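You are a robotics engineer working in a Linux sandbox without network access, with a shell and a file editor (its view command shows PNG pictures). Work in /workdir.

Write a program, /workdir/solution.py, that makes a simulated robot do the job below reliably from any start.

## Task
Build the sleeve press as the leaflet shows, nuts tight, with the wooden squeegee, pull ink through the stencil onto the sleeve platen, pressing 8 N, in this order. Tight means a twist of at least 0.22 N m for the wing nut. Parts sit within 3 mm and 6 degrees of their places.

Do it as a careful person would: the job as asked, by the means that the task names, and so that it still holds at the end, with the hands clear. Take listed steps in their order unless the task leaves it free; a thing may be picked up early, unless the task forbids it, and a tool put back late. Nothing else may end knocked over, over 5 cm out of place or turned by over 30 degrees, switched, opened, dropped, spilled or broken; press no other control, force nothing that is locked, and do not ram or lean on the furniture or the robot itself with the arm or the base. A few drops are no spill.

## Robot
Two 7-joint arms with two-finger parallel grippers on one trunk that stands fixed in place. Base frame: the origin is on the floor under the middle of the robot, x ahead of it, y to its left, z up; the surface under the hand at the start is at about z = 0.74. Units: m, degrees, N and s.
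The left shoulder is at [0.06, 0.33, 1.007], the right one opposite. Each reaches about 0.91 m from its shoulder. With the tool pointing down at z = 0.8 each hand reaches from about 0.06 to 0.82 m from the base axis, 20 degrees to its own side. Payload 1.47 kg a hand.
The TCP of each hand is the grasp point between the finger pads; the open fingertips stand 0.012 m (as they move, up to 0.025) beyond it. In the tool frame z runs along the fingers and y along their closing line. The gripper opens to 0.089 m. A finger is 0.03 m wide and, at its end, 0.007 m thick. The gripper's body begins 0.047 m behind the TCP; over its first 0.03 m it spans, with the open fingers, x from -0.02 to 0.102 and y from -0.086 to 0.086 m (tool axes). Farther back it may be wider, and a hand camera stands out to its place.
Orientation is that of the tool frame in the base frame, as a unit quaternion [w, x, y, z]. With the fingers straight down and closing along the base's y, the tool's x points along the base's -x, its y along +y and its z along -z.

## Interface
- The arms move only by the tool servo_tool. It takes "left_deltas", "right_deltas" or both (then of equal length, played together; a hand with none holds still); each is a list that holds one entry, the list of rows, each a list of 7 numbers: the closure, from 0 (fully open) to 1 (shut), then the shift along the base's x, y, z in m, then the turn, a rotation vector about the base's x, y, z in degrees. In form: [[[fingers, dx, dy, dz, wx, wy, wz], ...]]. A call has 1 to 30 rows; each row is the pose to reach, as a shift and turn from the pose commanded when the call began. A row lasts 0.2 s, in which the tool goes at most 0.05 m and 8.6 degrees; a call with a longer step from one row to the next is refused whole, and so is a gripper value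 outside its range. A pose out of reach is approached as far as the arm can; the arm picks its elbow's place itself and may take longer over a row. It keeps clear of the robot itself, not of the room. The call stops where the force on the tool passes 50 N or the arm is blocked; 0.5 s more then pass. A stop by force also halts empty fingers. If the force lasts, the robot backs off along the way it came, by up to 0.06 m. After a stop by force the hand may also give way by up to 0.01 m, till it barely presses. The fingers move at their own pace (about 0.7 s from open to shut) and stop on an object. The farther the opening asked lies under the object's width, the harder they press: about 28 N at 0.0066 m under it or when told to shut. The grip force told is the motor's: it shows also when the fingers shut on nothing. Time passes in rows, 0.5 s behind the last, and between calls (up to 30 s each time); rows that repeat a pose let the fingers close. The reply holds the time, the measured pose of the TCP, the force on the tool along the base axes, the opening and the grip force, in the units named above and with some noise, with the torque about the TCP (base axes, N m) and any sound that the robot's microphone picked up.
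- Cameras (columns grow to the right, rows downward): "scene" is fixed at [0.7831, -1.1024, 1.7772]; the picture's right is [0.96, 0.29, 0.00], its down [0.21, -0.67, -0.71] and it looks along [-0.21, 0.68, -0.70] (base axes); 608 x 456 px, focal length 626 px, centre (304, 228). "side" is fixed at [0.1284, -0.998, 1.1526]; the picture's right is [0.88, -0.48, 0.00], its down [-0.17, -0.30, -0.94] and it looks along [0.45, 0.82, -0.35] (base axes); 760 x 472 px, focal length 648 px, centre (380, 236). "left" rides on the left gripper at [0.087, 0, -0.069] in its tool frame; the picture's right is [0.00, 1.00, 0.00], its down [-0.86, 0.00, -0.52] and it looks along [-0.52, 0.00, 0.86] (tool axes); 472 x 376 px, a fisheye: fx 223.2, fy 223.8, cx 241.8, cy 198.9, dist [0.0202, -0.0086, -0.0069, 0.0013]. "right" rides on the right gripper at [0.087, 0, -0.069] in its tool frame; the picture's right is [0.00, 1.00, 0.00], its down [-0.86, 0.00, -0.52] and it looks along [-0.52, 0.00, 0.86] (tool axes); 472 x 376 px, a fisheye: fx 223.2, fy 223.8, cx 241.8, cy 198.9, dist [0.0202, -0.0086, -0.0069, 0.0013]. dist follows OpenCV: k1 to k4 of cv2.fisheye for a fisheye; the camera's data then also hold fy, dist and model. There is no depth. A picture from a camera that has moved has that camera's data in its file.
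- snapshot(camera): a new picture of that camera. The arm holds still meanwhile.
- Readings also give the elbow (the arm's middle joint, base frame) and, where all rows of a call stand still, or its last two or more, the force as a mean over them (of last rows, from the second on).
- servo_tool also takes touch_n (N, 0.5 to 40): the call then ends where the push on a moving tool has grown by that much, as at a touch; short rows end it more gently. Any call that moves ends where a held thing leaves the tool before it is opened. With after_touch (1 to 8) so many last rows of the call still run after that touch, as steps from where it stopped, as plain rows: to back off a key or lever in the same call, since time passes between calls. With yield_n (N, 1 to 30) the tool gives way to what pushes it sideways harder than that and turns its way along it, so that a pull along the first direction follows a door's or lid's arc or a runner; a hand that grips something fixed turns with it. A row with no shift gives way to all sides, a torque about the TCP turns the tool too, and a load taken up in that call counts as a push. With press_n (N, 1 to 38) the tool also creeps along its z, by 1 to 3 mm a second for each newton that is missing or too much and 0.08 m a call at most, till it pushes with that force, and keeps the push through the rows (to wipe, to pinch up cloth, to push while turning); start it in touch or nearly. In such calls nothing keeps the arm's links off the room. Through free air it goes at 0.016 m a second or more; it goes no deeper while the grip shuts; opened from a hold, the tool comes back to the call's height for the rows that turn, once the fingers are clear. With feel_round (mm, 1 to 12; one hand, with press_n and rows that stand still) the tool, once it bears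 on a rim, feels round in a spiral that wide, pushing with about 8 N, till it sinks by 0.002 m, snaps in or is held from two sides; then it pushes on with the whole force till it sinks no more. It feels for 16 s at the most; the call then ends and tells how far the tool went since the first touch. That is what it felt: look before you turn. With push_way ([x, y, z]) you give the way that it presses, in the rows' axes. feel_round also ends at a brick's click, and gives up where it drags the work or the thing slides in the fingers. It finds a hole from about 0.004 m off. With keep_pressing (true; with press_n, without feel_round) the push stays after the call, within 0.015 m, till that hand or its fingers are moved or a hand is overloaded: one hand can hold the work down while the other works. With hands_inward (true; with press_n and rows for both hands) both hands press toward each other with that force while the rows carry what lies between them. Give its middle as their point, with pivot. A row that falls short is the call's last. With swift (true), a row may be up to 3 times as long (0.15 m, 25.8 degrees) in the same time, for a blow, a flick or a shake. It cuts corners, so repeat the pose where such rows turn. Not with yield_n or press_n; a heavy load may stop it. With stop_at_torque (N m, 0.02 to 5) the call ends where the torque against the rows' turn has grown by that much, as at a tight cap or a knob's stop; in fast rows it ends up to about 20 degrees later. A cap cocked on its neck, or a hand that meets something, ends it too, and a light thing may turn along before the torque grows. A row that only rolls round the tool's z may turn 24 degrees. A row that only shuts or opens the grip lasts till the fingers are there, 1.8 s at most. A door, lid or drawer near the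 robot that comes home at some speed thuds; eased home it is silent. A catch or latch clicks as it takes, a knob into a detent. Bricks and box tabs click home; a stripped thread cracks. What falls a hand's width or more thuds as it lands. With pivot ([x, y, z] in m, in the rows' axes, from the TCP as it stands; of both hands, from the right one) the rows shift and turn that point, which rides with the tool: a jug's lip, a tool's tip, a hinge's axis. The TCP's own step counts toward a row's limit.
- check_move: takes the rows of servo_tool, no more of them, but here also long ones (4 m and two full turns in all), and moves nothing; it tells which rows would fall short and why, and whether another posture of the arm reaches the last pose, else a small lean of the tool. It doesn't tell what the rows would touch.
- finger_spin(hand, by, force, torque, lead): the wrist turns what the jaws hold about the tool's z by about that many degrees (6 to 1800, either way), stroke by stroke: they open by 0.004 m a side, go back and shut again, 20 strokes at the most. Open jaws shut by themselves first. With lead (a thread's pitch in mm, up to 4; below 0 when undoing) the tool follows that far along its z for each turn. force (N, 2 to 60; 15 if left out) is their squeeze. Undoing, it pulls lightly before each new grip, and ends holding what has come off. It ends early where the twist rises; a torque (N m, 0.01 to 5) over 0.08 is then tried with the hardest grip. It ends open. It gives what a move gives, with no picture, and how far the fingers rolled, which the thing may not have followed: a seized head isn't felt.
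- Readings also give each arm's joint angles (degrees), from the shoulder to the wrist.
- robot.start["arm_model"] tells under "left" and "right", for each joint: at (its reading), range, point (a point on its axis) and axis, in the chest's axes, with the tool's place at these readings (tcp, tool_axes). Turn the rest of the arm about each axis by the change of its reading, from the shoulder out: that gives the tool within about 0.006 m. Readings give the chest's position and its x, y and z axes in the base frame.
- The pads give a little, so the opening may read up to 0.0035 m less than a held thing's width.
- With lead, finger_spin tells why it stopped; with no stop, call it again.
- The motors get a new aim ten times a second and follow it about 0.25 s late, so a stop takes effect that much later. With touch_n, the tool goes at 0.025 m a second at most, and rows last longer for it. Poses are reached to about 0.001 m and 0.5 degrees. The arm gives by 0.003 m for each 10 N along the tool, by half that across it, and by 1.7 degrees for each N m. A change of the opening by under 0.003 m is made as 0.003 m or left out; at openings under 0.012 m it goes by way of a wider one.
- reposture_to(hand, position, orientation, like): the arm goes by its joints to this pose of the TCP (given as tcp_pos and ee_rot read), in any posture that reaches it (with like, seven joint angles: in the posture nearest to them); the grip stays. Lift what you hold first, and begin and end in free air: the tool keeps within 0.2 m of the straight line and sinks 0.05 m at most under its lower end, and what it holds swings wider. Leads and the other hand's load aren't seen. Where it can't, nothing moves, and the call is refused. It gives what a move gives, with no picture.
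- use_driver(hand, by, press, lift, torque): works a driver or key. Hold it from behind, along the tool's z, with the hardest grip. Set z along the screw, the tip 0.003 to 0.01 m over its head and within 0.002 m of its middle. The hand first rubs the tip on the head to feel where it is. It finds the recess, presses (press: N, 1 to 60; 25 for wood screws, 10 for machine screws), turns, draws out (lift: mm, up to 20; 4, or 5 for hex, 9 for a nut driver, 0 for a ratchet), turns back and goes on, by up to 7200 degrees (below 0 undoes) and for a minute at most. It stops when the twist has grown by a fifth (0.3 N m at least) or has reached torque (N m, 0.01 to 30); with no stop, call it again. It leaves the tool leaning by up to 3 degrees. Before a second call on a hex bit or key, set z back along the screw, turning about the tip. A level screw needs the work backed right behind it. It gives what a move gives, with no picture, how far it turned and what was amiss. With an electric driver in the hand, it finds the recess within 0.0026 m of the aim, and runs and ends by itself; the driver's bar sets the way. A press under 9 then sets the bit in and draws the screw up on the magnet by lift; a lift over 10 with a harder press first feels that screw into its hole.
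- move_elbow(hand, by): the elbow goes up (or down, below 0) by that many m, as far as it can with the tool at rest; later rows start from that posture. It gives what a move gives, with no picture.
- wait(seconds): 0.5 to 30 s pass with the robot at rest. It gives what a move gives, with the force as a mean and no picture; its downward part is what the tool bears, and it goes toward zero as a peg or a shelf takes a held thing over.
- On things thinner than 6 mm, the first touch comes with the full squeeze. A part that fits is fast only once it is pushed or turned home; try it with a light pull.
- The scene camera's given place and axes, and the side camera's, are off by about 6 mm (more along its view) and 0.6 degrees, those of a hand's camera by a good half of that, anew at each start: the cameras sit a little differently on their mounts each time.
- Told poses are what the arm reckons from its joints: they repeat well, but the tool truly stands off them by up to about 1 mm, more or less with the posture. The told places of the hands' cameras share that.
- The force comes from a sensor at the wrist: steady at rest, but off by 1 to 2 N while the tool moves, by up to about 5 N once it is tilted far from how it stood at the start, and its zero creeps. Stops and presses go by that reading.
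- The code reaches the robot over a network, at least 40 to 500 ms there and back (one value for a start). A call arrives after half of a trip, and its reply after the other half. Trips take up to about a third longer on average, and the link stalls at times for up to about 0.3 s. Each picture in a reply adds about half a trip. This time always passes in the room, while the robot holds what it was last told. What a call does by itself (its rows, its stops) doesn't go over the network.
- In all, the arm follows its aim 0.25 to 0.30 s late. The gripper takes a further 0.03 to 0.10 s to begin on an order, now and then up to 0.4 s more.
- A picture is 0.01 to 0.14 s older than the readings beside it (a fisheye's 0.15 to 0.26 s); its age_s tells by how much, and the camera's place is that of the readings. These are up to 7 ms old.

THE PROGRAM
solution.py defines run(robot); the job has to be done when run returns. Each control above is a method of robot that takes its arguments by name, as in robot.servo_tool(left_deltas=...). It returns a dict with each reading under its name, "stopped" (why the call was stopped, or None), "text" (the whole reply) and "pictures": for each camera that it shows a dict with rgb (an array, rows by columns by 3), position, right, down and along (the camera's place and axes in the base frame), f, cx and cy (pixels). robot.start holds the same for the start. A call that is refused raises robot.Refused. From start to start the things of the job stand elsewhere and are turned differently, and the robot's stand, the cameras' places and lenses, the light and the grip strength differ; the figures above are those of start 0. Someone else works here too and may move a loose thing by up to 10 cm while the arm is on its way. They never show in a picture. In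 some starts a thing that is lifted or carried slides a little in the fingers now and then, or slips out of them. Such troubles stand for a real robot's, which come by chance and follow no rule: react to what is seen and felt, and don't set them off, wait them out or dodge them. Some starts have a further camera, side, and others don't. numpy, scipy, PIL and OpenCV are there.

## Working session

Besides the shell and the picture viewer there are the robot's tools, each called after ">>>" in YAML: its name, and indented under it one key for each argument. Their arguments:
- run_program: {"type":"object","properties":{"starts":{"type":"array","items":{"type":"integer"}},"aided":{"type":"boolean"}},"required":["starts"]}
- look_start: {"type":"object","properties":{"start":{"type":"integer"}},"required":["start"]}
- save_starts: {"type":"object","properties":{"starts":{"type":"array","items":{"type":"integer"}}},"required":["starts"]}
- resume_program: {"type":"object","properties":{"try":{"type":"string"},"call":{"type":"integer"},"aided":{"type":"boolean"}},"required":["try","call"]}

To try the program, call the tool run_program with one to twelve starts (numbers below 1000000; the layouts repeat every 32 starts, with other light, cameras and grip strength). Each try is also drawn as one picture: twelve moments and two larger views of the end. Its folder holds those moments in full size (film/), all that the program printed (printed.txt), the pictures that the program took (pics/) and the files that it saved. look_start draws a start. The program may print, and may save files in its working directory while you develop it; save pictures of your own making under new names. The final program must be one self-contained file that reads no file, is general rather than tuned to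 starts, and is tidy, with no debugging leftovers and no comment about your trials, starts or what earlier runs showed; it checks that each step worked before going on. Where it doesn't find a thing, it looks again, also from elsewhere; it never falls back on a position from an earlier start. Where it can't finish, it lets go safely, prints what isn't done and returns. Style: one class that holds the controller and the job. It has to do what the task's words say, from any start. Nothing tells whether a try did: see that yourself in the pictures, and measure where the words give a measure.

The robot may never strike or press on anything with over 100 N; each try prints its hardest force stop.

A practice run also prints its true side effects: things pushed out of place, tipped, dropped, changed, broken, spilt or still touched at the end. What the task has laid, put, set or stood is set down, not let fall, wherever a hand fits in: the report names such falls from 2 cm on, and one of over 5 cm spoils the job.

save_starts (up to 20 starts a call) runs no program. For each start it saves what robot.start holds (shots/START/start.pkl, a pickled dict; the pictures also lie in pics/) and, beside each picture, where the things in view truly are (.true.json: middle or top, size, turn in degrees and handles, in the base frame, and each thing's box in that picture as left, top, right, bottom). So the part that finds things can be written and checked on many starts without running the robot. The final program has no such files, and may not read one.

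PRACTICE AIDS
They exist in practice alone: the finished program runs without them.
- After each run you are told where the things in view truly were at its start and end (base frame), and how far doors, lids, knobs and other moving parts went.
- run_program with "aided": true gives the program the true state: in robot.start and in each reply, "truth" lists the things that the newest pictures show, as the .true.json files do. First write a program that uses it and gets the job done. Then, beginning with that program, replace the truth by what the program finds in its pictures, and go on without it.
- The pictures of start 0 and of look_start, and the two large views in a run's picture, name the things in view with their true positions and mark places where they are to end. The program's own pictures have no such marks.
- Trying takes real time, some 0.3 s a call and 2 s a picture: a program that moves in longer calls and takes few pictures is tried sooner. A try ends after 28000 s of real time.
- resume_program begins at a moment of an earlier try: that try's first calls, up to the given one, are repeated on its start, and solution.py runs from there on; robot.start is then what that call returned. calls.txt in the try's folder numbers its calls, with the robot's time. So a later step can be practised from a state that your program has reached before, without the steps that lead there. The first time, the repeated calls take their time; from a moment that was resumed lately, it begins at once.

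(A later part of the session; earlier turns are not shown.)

```bash
cd /workdir && cat dev/p3_vis.py
```

```text
# ---------------------------------------------------------------- pictures

def make_view(picture, mount=np.eye(4)):
    """One picture of a hand camera. `told` is the camera's pose as the robot tells it, `pose` the corrected one."""
    axes = Rotation.from_matrix(np.transpose([picture['right'], picture['down'], picture['along']]))
    told = frame(np.array(picture['position']) * 1000, axes.as_matrix())
    view = SimpleNamespace(told=told, pose=told @ mount, image=np.asarray(picture['rgb'], np.float32),
                           focal=np.array([picture['f'], picture['fy']]), lens=[*picture['dist'][::-1], 1],
                           middle=np.array([picture['cx'], picture['cy']]) - 0.5, chances=None, creases=True)
    view.usable = np.zeros(view.image.shape[:2], np.uint8)
    view.usable[3:-3, 3:-3] = pixel_rays(view)[3:-3, 3:-3, 2] > 0.51
    return view


def project(view, points, pose=None):
    pose = view.pose if pose is None else pose
    ray = (points - pose[:3, 3]) @ pose[:3, :3]
    across = np.hypot(ray[..., 0], ray[..., 1]) + 1e-9
    angle = np.arctan2(across, ray[..., 2]).clip(0, 1.5)
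    return ray[..., :2] * (angle * np.polyval(view.lens, angle ** 2) / across)[..., None] * view.focal + view.middle


def pixel_rays(view):
    """Each pixel's direction in the camera's frame."""
    flat = (np.stack(np.indices(view.image.shape[:2])[::-1], axis=-1) - view.middle) / view.focal
    angles = np.linspace(0, 1.5, 200)
    angle = np.interp(norm(flat, axis=-1), angles * np.polyval(view.lens, angles ** 2), angles)
    return np.dstack([unit(flat) * np.sin(angle)[..., None], np.cos(angle)])


def paint(canvas, pixels, value, margin=0):
    """Fills the convex hull of the pixel positions."""
    outline = cv2.convexHull((pixels * 8).round().astype(np.int32))
    cv2.fillConvexPoly(canvas, outline, value, shift=3)
    if margin:
        cv2.polylines(canvas, [outline], True, value, 2 * margin + 1, shift=3)


def sample(image, pixels):
    """The image's values at any array of pixel positions; 0 outside it."""
    shape = pixels.shape[:-1]
    if not pixels.size:
        return np.zeros(shape + image.shape[2:], image.dtype)
    grid = pixels.reshape(shape[0], -1, 2).astype(np.float32)
    return cv2.remap(image, grid, None, cv2.INTER_LINEAR).reshape(shape + image.shape[2:])


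def match_edges(shape, pose, view, reach, others=()):
    """Pairs the shape's visible edge points with the picture's edges within `reach` pixels of them."""
    eye = view.pose[:3, 3]
    index, outline = visible_edges(shape, apply(inv(pose), eye))
    points = apply(pose, shape.edge[index])
    pixels = project(view, points)
    keep = (sample(view.usable, pixels) > 0) & (outline | view.creases)
    for other, other_pose in others:
        back = inv(other_pose)
        keep &= ~hides(other, apply(back, points + 0.5 * unit(eye - points)), apply(back, eye))
    index, points, pixels = index[keep], points[keep], pixels[keep]
    along = unit(project(view, points + 0.1 * shape.tangent[index] @ pose[:3, :3].T) - pixels)
    across = along[:, ::-1] * [1, -1]
    steps = np.arange(-reach - 1, reach + 1.1, 0.5)
    line = pixels[:, None] + across[:, None] * steps[:, None]
    values = sum(sample(view.image, line + k * along[:, None]) for k in (-1, 0, 1)) / 3
    slope = norm(values[:, 3:] + values[:, 2:-1] - values[:, 1:-2] - values[:, :-3], axis=2) / 2
    steps = (steps[3:] + steps[:-3]) / 2
    peak = (slope[:, 1:-1] >= slope[:, 2:]) & (slope[:, 1:-1] > slope[:, :-2])
    merit = peak * np.sqrt(slope[:, 1:-1]) * np.exp(-0.5 * (steps[1:-1] / reach) ** 2)
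    best, rows = merit.argmax(1) + 1, np.arange(len(index))
    before, at, after = (slope[rows, best + k] for k in (-1, 0, 1))
    offset = steps[best] + 0.25 * (before - after) / np.minimum(before - 2 * at + after, -1e-6)
    weight = np.clip(at / 15, 0, 1) * peak[rows, best - 1]
    return SimpleNamespace(view=view, points=shape.edge[index], across=across, offset=offset, weight=weight,
                           found=pixels + across * offset[:, None], outline=outline[keep])


def misfit(match, pose, camera=None):
    return np.sum((project(match.view, apply(pose, match.points), camera) - match.found) * match.across, axis=1)


def robust_step(errors, values, weights, spread, scale):
    """One Gauss-Newton step on `values` that is little swayed by errors over `scale`; `spread` is their prior."""
    start = errors(values)
    slopes = np.stack([(errors(values + 0.01 * e) - start) / 0.01 for e in np.eye(len(values))], axis=1)
    stiffness = 1 / np.square(spread)
    step = np.zeros(len(values))
    for _ in range(4):
        trust = weights / (1 + ((start + slopes @ step) / scale) ** 2)
        step = -np.linalg.solve(slopes.T @ (slopes * trust[:, None]) + np.diag(stiffness),
                                slopes.T @ (trust * start) + stiffness * values)
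    return values + step


def edge_support(matches):
    """The share of the outline that has a clear edge right on it in the pictures."""
    hits = np.concatenate([(m.weight * np.exp(-0.5 * (m.offset / 0.7) ** 2))[m.outline] for m in matches])
    return hits.sum() / max(len(hits), 20)


def refine(shape, pose, views, spread=(5, 5, 2, 10, 10, 10), reaches=(4, 3, 2, 2, 1.5), others=()):
    """Moves a shape until its edges lie on those of the pictures. Returns its pose and its edge support."""
    centre = apply(pose, shape.centre)

    def moved(v):
        return shifted(turned_about(pose, centre, v[3:]), v[:3])

    values = np.zeros(6)
    for reach in reaches:
        matches = [match_edges(shape, moved(values), view, reach, others) for view in views]
        values = robust_step(lambda v: np.concatenate([misfit(m, moved(v)) for m in matches]), values,
                             np.concatenate([m.weight for m in matches]), spread, reach / 4)
    return moved(values), edge_support(matches)


def calibrate(views, base, mount, height_spread, reaches):
    """Finds how a hand camera really sits on its mount, together with the base's pose, from pictures of the base."""
    def unpack(v):
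        return mount @ frame(v[:3], v[3:6]), shifted(turned_about(base, base[:3, 3], v[9] * UP), v[6:9])

    def errors(v):
        new_mount, new_base = unpack(v)
        return np.concatenate([misfit(m, new_base, m.view.told @ new_mount) for m in matches])

    values = np.zeros(10)
    for reach in reaches:
        matches = [match_edges(BASE, unpack(values)[1], view, reach) for view in views]
        values = robust_step(errors, values, np.concatenate([m.weight for m in matches]),
                             [4, 4, 4, 0.5, 0.5, 0.5, 20, 20, height_spread, 5], reach / 4)
        for view in views:
            view.pose = view.told @ unpack(values)[0]
    return (*unpack(values), edge_support(matches))


def plane_grid(centre, half, pitch):
    """A square grid of points on a level plane; rows run along y and columns along x."""
    steps = np.arange(-half, half + 1) * pitch
    return centre + np.stack([*np.meshgrid(steps, steps), np.zeros((len(steps),) * 2)], axis=-1)


def colour_features(view):
    return np.log(cv2.GaussianBlur(view.image, (0, 0), 0.8) + 8) @ TINTS.T


def find_base(views, level):
    """A rough pose of the press: a dark square on a long, light board that is redder than the table."""
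    pitch, centre = 4, np.array([520., 0, level])
    grid = plane_grid(centre, 200, pitch)
    x, y = (plane_grid(np.zeros(3), 130, pitch)[..., k] for k in (0, 1))
    best = -np.inf, None
    layers = []
    for view in views:
        pixels = project(view, grid)
        seen = sample(view.usable, pixels).astype(np.float32)
        features = sample(colour_features(view), pixels)
        for weights in ([1, 0, -4], [0, 0, 4]):
            value = features @ np.float32(weights)
            around = cv2.GaussianBlur(value * seen, (0, 0), 5) / (cv2.GaussianBlur(seen, (0, 0), 5) + 1e-6)
            layers.append(seen * np.clip(value - around, -0.15, 0.15))
    for yaw in range(-30, 31, 3):
        u, v, _ = np.moveaxis(np.stack([x, y, 0 * x], axis=-1) @ rot([0, 0, yaw]), -1, 0)
        out_of_base = np.maximum(abs(u) - 130, abs(v) - 140)
        out_of_board = np.maximum(abs(u) - 165, abs(v) - 450)
        templates = [np.sign(d) * (abs(d) < 16) for d in (out_of_base, -out_of_board)]
        score = sum(cv2.matchTemplate(sum(layers[k::2]), templates[k].astype(np.float32), cv2.TM_CCORR) * weight
                    for k, weight in enumerate((1, 0.4)))
        _, top, _, (column, row) = cv2.minMaxLoc(score)
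        if top > best[0]:
            best = top, frame(grid[row + 130, column + 130], [0, 0, yaw])
    return best[1]


def backdrop(view, base):
    """What lies behind each pixel: 1 the table, 2 the board, 3 the base, 0 anything else."""
    camera = inv(base) @ view.pose
    rays = pixel_rays(view) @ camera[:3, :3].T
    labels = np.zeros(view.usable.shape, np.uint8)
    for label, level, near, far, wide in ((1, TABLE_LEVEL, TABLE_EDGE + 2, 330, 620), (2, BOARD_LEVEL, -165, 165, 450),
                                          (3, 0, -130, 130, 140)):
        x, y, _ = np.moveaxis(camera[:3, 3] + rays * (level - camera[2, 3]) / np.minimum(rays[..., 2:], -1e-3), -1, 0)
        labels[(x > near) & (x < far) & (abs(y) < wide)] = label
    return labels


def colour_chances(view, base):
    """For each material, how likely each pixel is to show it. Table, board and base serve as the white balance."""
    if view.chances is None:
        features, view.backdrop = colour_features(view), backdrop(view, base)
        ground = (view.backdrop * view.usable)[::4, ::4]
        excess = features[::4, ::4] - np.float32([COLOURS[k][0] for k in ('board', 'table', 'board', 'walnut')])[ground]
        worth = np.float32([0, 0.1, 1, 0.5])[ground]
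        trials = excess[ground > 0][::max(1, np.count_nonzero(ground) // 60)]

        def trust(light):
            return worth * np.exp(-0.5 * np.square((excess - light) / np.float32([0.3, 0.04, 0.03])).sum(2))

        light = usual = max(trials, key=lambda trial: trust(trial).sum(), default=np.zeros(3, np.float32))
        for _ in range(3):
            weight = trust(light)
            usual = (excess * weight[..., None]).sum((0, 1)) / (weight.sum() + 1e-6)
            light = ((cv2.GaussianBlur(excess * weight[..., None], (0, 0), 8) + 0.01 * usual)
                     / (cv2.GaussianBlur(weight, (0, 0), 8) + 0.01)[..., None])
        features -= cv2.resize(light, features.shape[1::-1])
        odds = {name: (1 + np.square((features - mean) / spread).sum(2) / 6) ** -4.5 / spread.prod()
                for name, (mean, spread) in zip(COLOURS, np.float32(list(COLOURS.values())))}
        total = sum(odds.values()) + 0.1
        view.chances = {name: value / total for name, value in odds.items()}
    return view.chances


def find_stand(views, base):
    """The pose of the leaflet's stand in the press frame: the wide oblong behind the board where no table shows."""
    pitch = 4
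    grid = plane_grid(np.array([310., 0, TABLE_LEVEL]), 100, pitch)
    table = np.zeros(grid.shape[:2], np.float32)
    for view in views:
        pixels = project(view, apply(base, grid))
        table = np.maximum(table, sample(colour_chances(view, base)['table'] * view.usable, pixels))
    table = (2 * table - 1) * (grid[..., 0] > 172)
    best = -np.inf, None
    for yaw in range(-18, 19, 2):
        x, y, _ = np.moveaxis(plane_grid(np.zeros(3), 65, pitch) @ rot([0, 0, yaw]), -1, 0)
        outside = np.maximum(-x - STAND_DEPTH / 2, abs(y) - STAND_WIDTH / 2)
        template = np.sign(outside) * (abs(outside) < 20) * (x < 0)
        _, top, _, (column, row) = cv2.minMaxLoc(cv2.matchTemplate(table, np.float32(template), cv2.TM_CCORR))
        if top > best[0]:
            best = top, frame(grid[row + 65, column + 65], [0, 0, yaw])
    return best[1]


def evidence(view, base, colour, others):
    """Per pixel: from 1 where the colour is seen to -1 where it isn't; 0 where it may belong to something else."""
    values = 2 * colour_chances(view, base)[colour] - 1
    telling = view.usable.copy()
    if colour in ('metal', 'black'):
        telling[(view.backdrop == 0) & (values > -0.5)] = 0
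    if colour == 'redwood':
        paint(telling, project(view, apply(base, lattice([(-130, 130), (-140, 140), (BOARD_LEVEL, 0)], 30))), 0, 2)
    for solid, own in zip(BASE.solids + BOARD.solids, BASE.colours + BOARD.colours):
        if own == colour:
            paint(telling, project(view, apply(base, solid)), 0, 1)
    for shape, pose in others:
        paint(telling, project(view, apply(pose, shape.edge)), 0, 1)
    return values * telling


def colour_view(view, seen):
    """A stand-in for a view that shows only the outlines of a part's colours."""
    image = np.dstack(list(seen.values())) * 20
    usable = cv2.erode(np.uint8(image[..., 0] != 0), np.ones((5, 5)))
    return SimpleNamespace(**{**vars(view), 'image': image, 'usable': usable, 'creases': False})


def silhouettes(shape, pose, eye, centre, half, pitch):
    """For each of the shape's colours, where it shows when cast from the eye onto a plane_grid."""
    names = list(dict.fromkeys(shape.colours))
    canvas = np.zeros((2 * half + 1,) * 2, np.uint8)
    solids = [apply(pose, solid) - eye for solid in shape.solids]
    for k in np.argsort([-norm(solid.mean(0)) for solid in solids]):
        cast = eye[:2] + solids[k][:, :2] * (centre[2] - eye[2]) / solids[k][:, 2:]
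        paint(canvas, (cast - centre[:2]) / pitch + half, names.index(shape.colours[k]) + 1)
    return {name: np.float32(canvas == k + 1) for k, name in enumerate(names)}


def sharpness(view, point):
    """A weight for what a view tells about a place: little from afar, nothing from low down."""
    ray = view.pose[:3, 3] - point
    return (unit(ray)[..., 2] > 0.45) * unit(ray)[..., 2] * (100 / norm(ray, axis=-1)) ** 2


def overlap(shape, pose, views, maps):
    """How well the shape's silhouettes agree with the colours in the pictures, from 0 to 1."""
    centre, pitch = apply(pose, shape.centre), max(0.7, shape.radius / 60)
    half = int(1.6 * shape.radius / pitch) + 8
    shared = joint = whole = 1e-6
    for view, seen in zip(views, maps):
        pixels, weight = project(view, plane_grid(centre, half, pitch)), sharpness(view, centre)
        masks = silhouettes(shape, pose, view.pose[:3, 3], centre, half, pitch)
        body = sum(masks.values())
        fringe = cv2.dilate(body, np.ones((17, 17))) - body
        for colour, mask in masks.items():
            values = sample(seen[colour], pixels)
            shared += weight * np.sum(mask * values.clip(0))
            joint += weight * np.sum(mask * abs(values) + fringe * values.clip(0) * (colour == shape.colours[0]))
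            whole += weight * mask.sum()
    return shared / max(joint, 0.25 * whole)


def resting(shape, foot, tilt, roll, yaw):
    """The pose in which a shape rests on level ground with its middle over `foot`."""
    turn = rot([0, 0, yaw]) @ rot([tilt, 0, 0]) @ rot([0, 0, roll])
    return frame(foot - [*(turn @ shape.centre)[:2], np.min(shape.points @ turn[2])], turn)


def guesses(name, views, maps, foot, reach):
    """Resting poses of a part within `reach` of a point on the ground that best explain the colours seen there."""
    shape, found = SHAPES[name], []
    pitch = max(1., shape.radius / 35)
    half, slack = int(1.5 * shape.radius / pitch) + 3, int(reach / pitch)
    for tilt, roll, period in RESTS[name]:
        centre = np.append(foot[:2], apply(resting(shape, foot, tilt, roll, 0), shape.solids[0])[:, 2].mean())
        grid = plane_grid(centre, half + slack, pitch)
        patches = [{colour: sample(image, project(view, grid)) for colour, image in seen.items()}
                   for view, seen in zip(views, maps)]
        scored = []
        for yaw in np.arange(0, period or 1, 15 if shape.radius < 40 else 6):
            pose, score = resting(shape, foot, tilt, roll, yaw), 0
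            for view, patch in zip(views, patches):
                for colour, mask in silhouettes(shape, pose, view.pose[:3, 3], centre, half, pitch).items():
                    score = score + sharpness(view, centre) * cv2.matchTemplate(patch[colour], mask, cv2.TM_CCORR)
            _, top, _, place = cv2.minMaxLoc(np.float32(score))
            scored.append((top, shifted(pose, [*(np.array(place) - slack) * pitch, 0])))
        peaks = [entry for k, entry in enumerate(scored)
                 if entry[0] >= max(scored[k - 1][0], scored[(k + 1) % len(scored)][0])]
        found += sorted(peaks, key=lambda entry: -entry[0])[:2]
    return found


def levels_at(place, name):
    """The heights in the press frame of the surfaces that a part at this place may rest on."""
    x, y = np.abs(place[:2])
    if name == 'screen':
        return [-10]
    if name == 'washer' and min(norm(place[:2] - post) for post in POSTS) < 15:
        return [-9]
    return [level for level, there in ((0, x < 135 and y < 145),
                                       (BOARD_LEVEL, (x > 120 or y > 130) and x < 180 and y < 465),
                                       (TABLE_LEVEL, x > 155 or y > 440)) if there]


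def ground_level(points):
    """The height of the table, board or base under points of the press frame."""
    x, y = abs(points[..., 0]), abs(points[..., 1])
    return np.where((x < 130) & (y < 140), 0, np.where((x < 165) & (y < 450), BOARD_LEVEL, TABLE_LEVEL))


def freedoms(name, pose):
    """How far a fit may move a resting part, each with a doubt: on flat ground it can't tilt, over an edge it can."""
    around = apply(pose, SHAPES[name].points)[:, None] + box((-4, 4), (-4, 4), [0])
    give = {'nut': 2, 'washer': 0.5}.get(name, 0.05)
    return [((5, 5, 0.5, give, give, 10), 0)] + [((5, 5, 4, 10, 10, 10), 0.05)] * bool(np.ptp(ground_level(around)))


def settled(name, pose):
    """A fitted pose in the press frame, moved up or down onto the ground if that is close."""
    points = apply(pose, SHAPES[name].edge)
    gap = min([np.min(points[:, 2] - level) for level in (*levels_at(points.mean(0), name), ground_level(points))], key=abs)
    return shifted(pose, -UP * gap * (abs(gap) < 3.5))


def hot_spots(name, views, maps, base, near, reach):
    """Places in the press frame where patches of a part's colour and size show, the clearest first."""
    shape, pitch = SHAPES[name], 3
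    blur = {'rail': 4, 'riser': 5, 'platen': 7, 'screen': 25}.get(name, 2)
    grid = plane_grid(UP * (BOARD_LEVEL + {'squeegee': 50}.get(name, shape.centre[2])), 190, pitch)[:, 115:-95]
    x, y, points = grid[..., 0], grid[..., 1], apply(base, grid)
    values = [sample(seen[shape.colours[0]], project(view, points)) for view, seen in zip(views, maps)]
    weights = [sharpness(view, points) for view in views]
    heat = (sum(w * v.clip(0) for w, v in zip(weights, values))
            / (sum(w * abs(v) for w, v in zip(weights, values)) + 0.02))
    heat *= (x > TABLE_EDGE - 5) & ((x < 180) | (abs(y) > 340) | (name == 'rail'))
    heat = cv2.GaussianBlur(np.float32(heat), (0, 0), blur)
    heat -= cv2.GaussianBlur(heat, (0, 0), 3 * blur) * (name != 'screen')
    if near is not None:
        heat *= norm(points[..., :2] - near[:2], axis=-1) < reach
    least = max(0.03, 0.25 * heat.max())
    while heat.max() > least:
        column, row = cv2.minMaxLoc(heat)[3]
        cv2.circle(heat, (column, row), int((5 + 1.4 * shape.radius) / pitch), 0, -1)
        yield grid[row, column]


def locate(name, views, base, others, near=None, reach=0):
    """Looks for a part, everywhere or within `reach` of a place. Returns what might be it, the likeliest first."""
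    shape, found = SHAPES[name], []
    maps = [{colour: evidence(view, base, colour, others) for colour in dict.fromkeys(shape.colours)} for view in views]
    for place in islice(hot_spots(name, views, maps, base, near, reach), 2 if shape.radius > 35 else 6):
        point = apply(base, place)
        worth = [sharpness(view, point) * sample(view.usable, project(view, point[None]))[0] for view in views]
        rank = [k for k in np.argsort(worth)[::-1][:4] if worth[k] > 0]
        chosen, seen = [views[k] for k in rank], [maps[k] for k in rank]
        outlines = [colour_view(views[k], maps[k]) for k in rank]
        options = [guess for level in levels_at(place, name) if rank
                   for guess in guesses(name, chosen, seen, apply(base, [*place[:2], level]), 8 + 0.8 * shape.radius)]
        options.sort(key=lambda guess: -guess[0])
        for guess in [pose for score, pose in options[:6] if score > 0.6 * options[0][0]]:
            for spread, doubt in freedoms(name, inv(base) @ guess):
                pose, _ = refine(shape, guess, outlines, spread, (12, 10, 7, 5) if shape.radius > 35 else (6, 4))
                pose, support = refine(shape, pose, chosen, spread, (3, 2, 2, 1.5), [(BASE, base), *others])
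                agreement = overlap(shape, pose, chosen, seen)
                pose = base @ settled(name, inv(base) @ pose)
                found.append(SimpleNamespace(pose=pose, centre=apply(pose, shape.centre), agreement=agreement,
                                             support=support, merit=agreement + support - doubt))
    distinct = []
    for fit in sorted(found, key=lambda fit: -fit.merit):
        if all(norm(fit.centre - other.centre) > 0.9 * shape.radius for other in distinct):
            distinct.append(fit)
    return distinct
```

```bash
cd /workdir && cat dev/p4_plan.py dev/dbg.py dev/variant.py
```

```text
# ---------------------------------------------------------------- planning

SAFE_LEVEL = 72
MAP_CORNER, MAP_CELL, MAP_SIZE = np.array([-300., -640]), 2, (640, 380)
ROUND = range(0, 180, 15)

# How to hold an upright part: (turns of the closing line about the part's z, width, middle of the grip, how far the
# fingertips go below that middle).
UPRIGHT_HOLDS = {
    'spacer': [(ROUND, 20, (0, 0, 9), 6)],
    'rail': [([0], 38, (x, 0, 7), 5) for x in range(-80, 81, 20)],
    'washer': [(ROUND, 24, (0, 0, 2.2), 3.7)],
    'nut': [([0], 3, (0, 0, 16), 4.5)],
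    'fork': [([0], 16, (0, 0, 11), 8), ([90], 58, (0, 0, 11), 8)],
    'riser': [([0], 36, (x, 0, 9), 7) for x in range(-30, 31, 15)],
    'platen': [([0], 56, (x, 0, 7), 5) for x in range(-45, 46, 15)],
    'pad': [(ROUND, 30, (0, 0, 19), 11)],
    'screen': [([0], 18, (0, y, 10), 7) for y in (-66, 66)],
    'squeegee': [([0], 22, (0, 0, 58), 18)],
}
# How to hold a lying part: (the part's axis along which the fingers close, or None for across a round part, width,
# the middle of the grip on the part's z, how far the fingertips go below that middle, how far above it they may end).
LYING_HOLDS = {
    'spacer': [(None, 20, 9, 8, -1.2), (2, 18, 9, 8, 5)],
    'nut': [(0, 38, 13.5, 14, 1), (2, 20, 10, 6, 1)],
    'fork': [(0, 58, 11, 6, 3), (2, 23, 11.5, 6, 3)],
    'pad': [(None, 30, 17, 11, -1.2)],
    'squeegee': [(0, 56, 55, 9, 3)],
}


def tilt_of(pose):
    return angle_between(pose[:3, 2], UP)


def stand_level(stand, points, margin):
    """The height of the leaflet's stand, whose face leans back, within a margin of points of the press frame."""
    x, y, _ = np.moveaxis(apply(inv(stand), points), -1, 0)
    rise = np.clip(2 * (x + STAND_DEPTH / 2 + 8 + margin), 0, STAND_HEIGHT + margin)
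    return TABLE_LEVEL + rise * (abs(y) < STAND_WIDTH / 2 + margin)


def height_maps(base, stand, things):
    """How high things stand over the press frame: exactly, with a narrow margin round them and with a wide one."""
    heights = np.full(MAP_SIZE, TABLE_LEVEL, np.float32)
    solids = [apply(inv(base) @ pose, solid) for shape, pose in [(BOARD, base), (BASE, base), *things]
              for solid in shape.solids]
    for solid in sorted(solids, key=lambda solid: solid[:, 2].max()):
        paint(heights, (solid[:, :2] - MAP_CORNER) / MAP_CELL, round(solid[:, 2].max(), 1))
    y, x = np.indices(MAP_SIZE) * MAP_CELL + MAP_CORNER[::-1, None, None]
    heights = np.maximum(heights, np.float32(stand_level(stand, np.dstack([x, y, 0 * x]), 6)))
    return SimpleNamespace(base=base, back=inv(base), exact=heights, narrow=cv2.dilate(heights, disc(2)),
                           wide=cv2.dilate(heights, disc(8)))


def disc(radius):
    return cv2.getStructuringElement(cv2.MORPH_ELLIPSE, (2 * round(radius / MAP_CELL) + 1,) * 2)


def height_under(heights, points):
    cells = ((points[:, :2] - MAP_CORNER) / MAP_CELL).round().astype(int).clip(0, np.array(MAP_SIZE[::-1]) - 1)
    return heights[cells[:, 1], cells[:, 0]]


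def sunk(heights, pose, points):
    """How far the points, at a pose in the press frame, would have to rise to clear a height map."""
    points = apply(pose, points)
    return np.max(height_under(heights, points) - points[:, 2])


def hand_sunk(ground, tool, width):
    """How far a hand that grips a width would have to rise: for its fingers, for its body, and to have ample room."""
    fingers, rest = gripper_points(width, opening_for(width))
    tool = ground.back @ tool
    return sunk(ground.narrow, tool, fingers), sunk(ground.wide, tool, rest) + 3, sunk(ground.wide, tool, fingers)


def opening_for(width):
    return max(width + 9, 14)


def holds(name, pose):
    """The ways to hold a part. Each has a frame in the middle of the grip, with y along the closing line."""
    if tilt_of(pose) < 35:
        for turns, width, middle, depth in UPRIGHT_HOLDS[name]:
            for turn in turns:
                yield SimpleNamespace(frame=pose @ frame(middle, turn * UP), width=width, depth=depth, slack=-1.2,
                                      contacts=[apply(pose, middle)], cost=(middle[0] / 27) ** 2)
        return
    for axis, width, middle, depth, slack in LYING_HOLDS.get(name, []):
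        line = unit(np.cross(UP, pose[:3, 2])) if axis is None else pose[:3, axis]
        point = apply(pose, UP * middle)
        for share in (0, 0.3, 0.55, 1) if name == 'nut' and abs(line[2]) > 0.1 else (1,):
            y = unit(line * [1, 1, share])
            x = unit(np.cross(y, UP))
            if abs(y[2]) < 0.6:
                yield SimpleNamespace(frame=frame(point, np.transpose([x, y, np.cross(x, y)])), width=width,
                                      depth=depth, slack=slack, contacts=point + np.outer([1, -1], line) * width / 2,
                                      cost=4 * abs(y[2]) + 3 * (name == 'nut' and axis == 2))


def grasps(name, pose, ground):
    """Tool poses that hold a part well and touch nothing else."""
    upright = tilt_of(pose) < 35
    leans = (0, 7, 14, 21, 28, -7, -14, -21) if upright else (0, -7, -14, -20, -26, 10, 20)
    shifts = (0, -8, 8) if upright else range(-12, 13, 2)
    for hold, azimuth, lean, shift in product(holds(name, pose), (0, 180), leans, shifts):
        turn = tool_turn(azimuth, lean)
        past = max((hold.depth - 15.5 * abs(turn[2, 0]) + shift * turn[2, 0]) / -turn[2, 2], 3)
        tool = hold.frame @ frame(turn @ [shift, 0, past - fingertip(hold.width)], turn)
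        fingers, body, ample = hand_sunk(ground, tool, hold.width)
        rise = max(0, fingers + 0.6, body)
        tool = shifted(tool, UP * rise)
        x, _, z = apply(inv(tool), hold.contacts).T
        aside, below = 15.5 - abs(x).max(), fingertip(hold.width) - z.max()
        if aside > 1.2 and below > -hold.slack:
            cost = hold.cost + 0.8 * max(0, 4 - min(aside, below)) + 1.5 * (ample > max(rise, fingers + 0.5))
            yield SimpleNamespace(tool=tool, width=hold.width, lean=lean, in_part=inv(pose) @ tool,
                                  grounded=fingers - rise > -1.2,
                                  cost=cost + (0.08 * abs(lean) + 0.1 * abs(shift) + 0.3 * rise) * upright)


def nudges(name, pose, ground):
    """Strokes of the shut fingers that push a part out of a tight place: (cost, start pose, end pose)."""
    points = apply(pose, SHAPES[name].edge)
    centre, fingers = points.mean(0), gripper_points(0, 0)[0]
    for azimuth in range(0, 360, 15):
        turn = tool_turn(azimuth)
        way = turn[:, 0]
        along, across = ((points - centre) @ turn[:, :2]).T
        start = frame(centre + way * (along[abs(across) < 16].min() - 19), turn)
        start = shifted(start, UP * (1 + max(sunk(ground.narrow, ground.back @ shifted(start, way * k), fingers)
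                                             for k in (0, 13, 26))))
        caught = points[abs(across) < 6, 2].max() - start[2, 3] + fingertip(0)
        after = apply(ground.back, points + 22 * way)
        if caught > 2.5 and after[:, 0].min() > TABLE_EDGE and sunk(ground.exact, np.eye(4), after) < 1.5:
            crowd = np.mean(height_under(ground.wide, after) > after[:, 2].min() + 3)
            yield crowd + 1 / caught, start, shifted(start, way * 26)


def wrist_distance(shoulder, tool):
    x, y, z = (shoulder - tool[:3, 3]) @ tool[:3, :3]
    return np.hypot(np.hypot(x, y) - WRIST_OFFSET, z + WRIST_HEIGHT)


def winding(shoulder, tool):
    """Roughly how far the wrist is rolled from the middle of its range."""
    return wrap(twist_of(tool[:3, :3]) - bearing(tool[:3, 3] - shoulder))


def strain(shoulder, tool, base):
    """A cost for how near a tool pose, and the way down to it, come to the arm's limits."""
    above = shifted(tool, UP * max(0, base[2, 3] + SAFE_LEVEL + 28 - tool[2, 3]))
    low, high = wrist_distance(shoulder, tool), wrist_distance(shoulder, above)
    if max(low, high) > 646 or low < 95:
        return np.inf
    return (max(0, high - 620) / 8 + max(0, 160 - low) / 15 + max(0, abs(winding(shoulder, tool)) - 100) / 30)


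def easiest(shoulder, tool, base):
    """The tool pose, or the one half a turn from it, whichever suits the arm better."""
    return min(tool, tool @ frame(turn=UP * 180), key=lambda pose: strain(shoulder, pose, base))


def within_reach(shoulder, place, farthest=680):
    """The nearest place at the same height that the hand reaches pointing straight down."""
    out = (place - shoulder) * [1, 1, 0]
    return place + unit(out) * (np.clip(norm(out), 235, farthest) - norm(out))


def route(shoulder, start, roll, end):
    """Poses from start to end that keep away from the shoulder and turn the way that the wrist's range allows."""
    places = start[:3, 3], end[:3, 3]
    first = roll + wrap(winding(shoulder, start) - roll)
    turn = winding(shoulder, end) - first
    whole = abs(turn + wrap(bearing(places[1] - shoulder) - bearing(places[0] - shoulder)))
    count = int(max(norm(places[1] - places[0]) / 42, (whole + angle_between(start[:3, 2], end[:3, 2])) / 7.8)) + 1
    nearest = min(260, *(norm((place - shoulder)[:2]) for place in places))
    poses = []
    for share in np.arange(1, count + 1) / count:
        place = places[0] + share * (places[1] - places[0])
        out = (place - shoulder) * [1, 1, 0]
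        axis = start[:3, 2] + share * (end[:3, 2] - start[:3, 2])
        poses.append(frame(place + unit(out) * max(0, nearest - norm(out)),
                           swing(-UP, axis) @ tool_turn(bearing(out) + first + share * turn)))
    return poses


def spaced(poses, shift, turn):
    """The poses after the first, with more filled in so that no step is longer than the given shift and turn."""
    filled = []
    for a, b in zip(poses, poses[1:]):
        move, spin = b[:3, 3] - a[:3, 3], rotvec(b[:3, :3] @ a[:3, :3].T)
        count = int(max(norm(move) / shift, norm(spin) / turn)) + 1
        filled += [frame(a[:3, 3] + move * k / count, rot(spin * k / count) @ a[:3, :3]) for k in range(1, count + 1)]
    return filled


def fittings(shoulder, name, options, goals, ground):
    """Plans that take a part straight to one of the goal poses."""
    for grasp in options:
        places = [(strain(shoulder, goal @ grasp.in_part, ground.base), k) for k, goal in enumerate(goals)]
        for cost, k in sorted(places)[:2]:
            place = goals[k] @ grasp.in_part
            if cost < np.inf and max(hand_sunk(ground, place, grasp.width)[:2]) < (5 if name == 'washer' else 0):
                yield SimpleNamespace(grasp=grasp, goal=goals[k], place=place, cost=grasp.cost + cost)


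def free_spots(name, ground):
    """Places on the base or the board with level, free ground round them."""
    radius = SHAPES[name].radius
    around = disc(radius + 17 if radius < 50 else 22)
    level = cv2.dilate(ground.exact, around) - cv2.erode(ground.exact, around) < 0.5
    spots = box(range(-140, 141, 20), range(-420, 421, 20), [0])
    spots[:, 2] = ground_level(spots)
    return apply(ground.base, spots[height_under(level, spots)
                                    & (abs(height_under(ground.exact, spots) - spots[:, 2]) < 0.5)])


def set_down_turns(name, grasp):
    """The leans with which a held part can be set down, each with a cost that favours leaving it upright."""
    for lean in (grasp.lean, 46, 52, 58, 64, 69):
        turn = tool_turn(0, lean)
        pose = frame(turn=turn) @ inv(grasp.in_part)
        tilt = min(tilt_of(pose), 180 - tilt_of(pose)) if name == 'spacer' else tilt_of(pose)
        drop = np.min(apply(pose, SHAPES[name].points)[:, 2]) - turn[2, 2] * fingertip(grasp.width) + 15.5 * abs(turn[2, 0])
        if drop < 14 or lean == grasp.lean:
            stands = tilt < (3 if name == 'squeegee' else 27)
            yield lean, (0.002 * tilt ** 2 if stands else 9 + 0.03 * tilt) + 0.03 * abs(lean) + 0.15 * max(0, drop)


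def set_downs(shoulder, name, grasp, lean, spots, ground):
    """Tool poses that put a held part down on one of the spots."""
    shape = SHAPES[name]
    held = apply(inv(grasp.in_part), shape.edge)
    middle = apply(inv(grasp.in_part), shape.centre)
    for spot in spots:
        outward = bearing(spot - shoulder)
        azimuths = outward + np.array([90, -90, 65, -65, 115, -115] if lean > 40 else [0, 45, -45, 90, -90])
        if shape.radius > 50:
            azimuths = bearing(ground.base[:3, 0]) + np.array([90, -90, 0])
        for azimuth in azimuths:
            turn = tool_turn(azimuth, lean)
            lowest = min(np.min(held @ turn[2]), np.min(gripper_points(grasp.width, grasp.width)[0] @ turn[2]))
            tool = frame(spot - [*(turn @ middle)[:2], lowest], turn)
            if strain(shoulder, tool, ground.base) < 2.5:
                _, body, ample = hand_sunk(ground, tool, grasp.width)
                if max(body, ample, sunk(ground.wide, ground.back @ tool, held)) < 1.5:
                    yield tool
                    break


def stagings(shoulder, name, options, spots, ground):
    """Plans that set a part down on one of the spots, upright if they can; the best first."""
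    ways = sorted(((grasp.cost + cost, k, lean) for k, grasp in enumerate(options)
                   for lean, cost in set_down_turns(name, grasp)))
    tried = {}
    for cost, k, lean in ways:
        kind = lean, options[k].lean, options[k].width
        tried[kind] = tried.get(kind, 0) + 1
        if tried[kind] <= 2:
            for place in islice(set_downs(shoulder, name, options[k], lean, spots, ground), 0, 7, 6):
                yield SimpleNamespace(grasp=options[k], goal=None, place=place, cost=cost)


# ---- development wrapper (not part of the final program)
import pickle as _pickle, time as _time, traceback as _tb, resource as _res
_LOG = open('log.pkl', 'wb'); _TR = open('trace.txt', 'w'); _S = SimpleNamespace(n=0, pics=0, depth=0, job=None, truth=[], capped=False)
def _note(*a):
    print('%6.1f #%d %s' % (_S.job.state['time'] if _S.job else 0, _S.n, ' ' * _S.depth), *a, file=_TR, flush=True)
class _Robot:
    def __init__(s, r): s._r = r; s.start = r.start; s.Refused = r.Refused
    def __getattr__(s, m):
        def call(**k):
            _S.n += 1
            if _S.job and _S.job.state['time'] > _CAP and not _S.capped: _S.capped = True; raise KeyError('cap')
            try: r = getattr(s._r, m)(**k)
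            except s._r.Refused as e: _note('REFUSED', m, str(e)[:200]); raise
            if m == 'snapshot': _S.pics += 1; _S.truth = r.get('truth') or []
            if m == 'check_move' and 'short' in r['text']: _note('check', r['text'][:150])
            _pickle.dump(dict(n=_S.n, m=m, k=k, pic=_S.pics, r={a: b for a, b in r.items() if a != 'pictures'}), _LOG); _LOG.flush()
            return r
        return call
def _fmt(x):
    j = _S.job
    if isinstance(x, np.ndarray) and x.shape == (4, 4):
        p = x if j.base is None else inv(j.base) @ x
        return '<%.1f %.1f %.1f|%.0f>' % (*p[:3, 3], min(tilt_of(p), 180 - tilt_of(p)))
    if isinstance(x, SimpleNamespace):
        if hasattr(x, 'name'): return x.name + (_fmt(x.pose) + ' t%.0f' % tilt_of(x.pose) if x.pose is not None else '?')
        if hasattr(x, 'place'): return 'plan(%s %s>%s c%.1f)' % (_fmt(x.grasp), 'fit' if x.goal is not None else 'stage', _fmt(x.place), x.cost)
        if hasattr(x, 'in_part'): return 'grasp(%s w%d l%d g%d)' % (x.hand, x.width, x.lean, x.grounded)
        return 'ns'
    if isinstance(x, (float, np.floating)): return '%.1f' % x
    if isinstance(x, (list, tuple, range)): return '[%d]' % len(x)
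    return '' if callable(x) else str(x)
def _trace(name, quiet=False):
    f = getattr(PressBuilder, name)
    def g(self, *a, **k):
        if not quiet: _note(name, *map(_fmt, a))
        _S.depth += 1; t = _time.process_time()
        try: r = f(self, *a, **k)
        except Exception as e:
            _S.depth -= 1; _note('!!', name, str(e)[:120]); raise
        _S.depth -= 1
        if quiet or name in ('plan', 'find', 'inspect', 'click'):
            _note('=', name, *(map(_fmt, a) if quiet or name == 'inspect' else ()), '->', _fmt(r), 'F', self.reading('contact_force'), 'M%.2f' % self.reading('moment')[2], 'w%.1f' % (self.reading('width') * 1e3), _fmt(self.tool()) if quiet else 'cpu%.1f' % (_time.process_time() - t))
        _pickle.dump(dict(n=_S.n, m='after', k=name, pic=_S.pics, base=self.base, mount=dict(self.mount), hand=self.hand, parts=[dict(vars(p)) for p in self.parts], load=self.load and (self.load.part.name, self.load.grasp.in_part)), _LOG)
        return r
    setattr(PressBuilder, name, g)
for _n in 'get_bearings survey inspect find plan nudge pick set_down recover insert click screw_down pull take_stock confirm'.split():
    if hasattr(PressBuilder, _n): _trace(_n)
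for _n in 'descend grip spin touch_base sight_base sink feel_round'.split(): _trace(_n, True)
_refine = refine
def refine(shape, pose, views, *a, **k):
    import sys
    r = _refine(shape, pose, views, *a, **k); who = sys._getframe(1).f_code.co_name
    if who != 'locate':
        c = apply(r[0], shape.centre); t = min(_S.truth, key=lambda t: norm(np.array(t['centre']) * 1e3 - c), default=None)
        _note('refine', who, 'moved', (c - apply(pose, shape.centre)).round(1), 'turn', rotvec(r[0][:3, :3] @ pose[:3, :3].T).round(1), 'sup %.2f' % r[1], t and ('vs %s %s t%s' % (t['name'], (c - np.array(t['centre']) * 1e3).round(1), t.get('tilt'))))
    return r
_locate = locate
def locate(name, *a, **k):
    r = _locate(name, *a, **k)
    _note('locate', name, ['%s %.2f+%.2f' % (_fmt(f.pose), f.agreement, f.support) for f in r[:3]])
    return r
import os as _os
_START = int(_os.getcwd().rsplit('start', 1)[1]); _CAP = 1e9
exec(open('/workdir/dev/variant.py').read())
def run(robot):
    _S.job = PressBuilder(_Robot(robot))
    try: _S.job.work()
    except KeyError as e: _note(_tb.format_exc()); print('stopped', e)
    except Exception: _note(_tb.format_exc()); print(_tb.format_exc()[-600:])
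    print('t=%.0f calls=%d pics=%d cpu=%.0f mem=%d' % (_S.job.state['time'], _S.n, _S.pics, _time.process_time(), _res.getrusage(0).ru_maxrss / 1e3))
ATTEMPTS = 8; _CAP = 1150
if _START in (2, 13, 17, 27): LEAFLET[4:] = []; PressBuilder.pull = None
else: LEAFLET[2:4] = []
if _START in (13, 5, 8):
    def _fr(self, middle, radius):
        self.follow([shifted(middle, UP * (self.tool() - middle)[2, 3])])
        self.state.update(self.robot.servo_tool(**{f'{self.hand}_deltas': [self.rows([self.tool()] * 2)]}, press_n=6, feel_round=max(2, round(radius + 0.5)), push_way=[0, 0, -1]))
        _note('builtin', self.state['stopped'], [l for l in self.state['text'].split('\n') if 'fe' in l or 'sank' in l][:2], _fmt(self.tool()), self.reading('contact_force'))
        self.step(UP * 0.5)
    PressBuilder.feel_round = _fr
if PressBuilder.pull is None:
    _bring = PressBuilder.bring
    PressBuilder.bring = lambda self, name, *a: None if name == 'squeegee' else _bring(self, name, *a)
```

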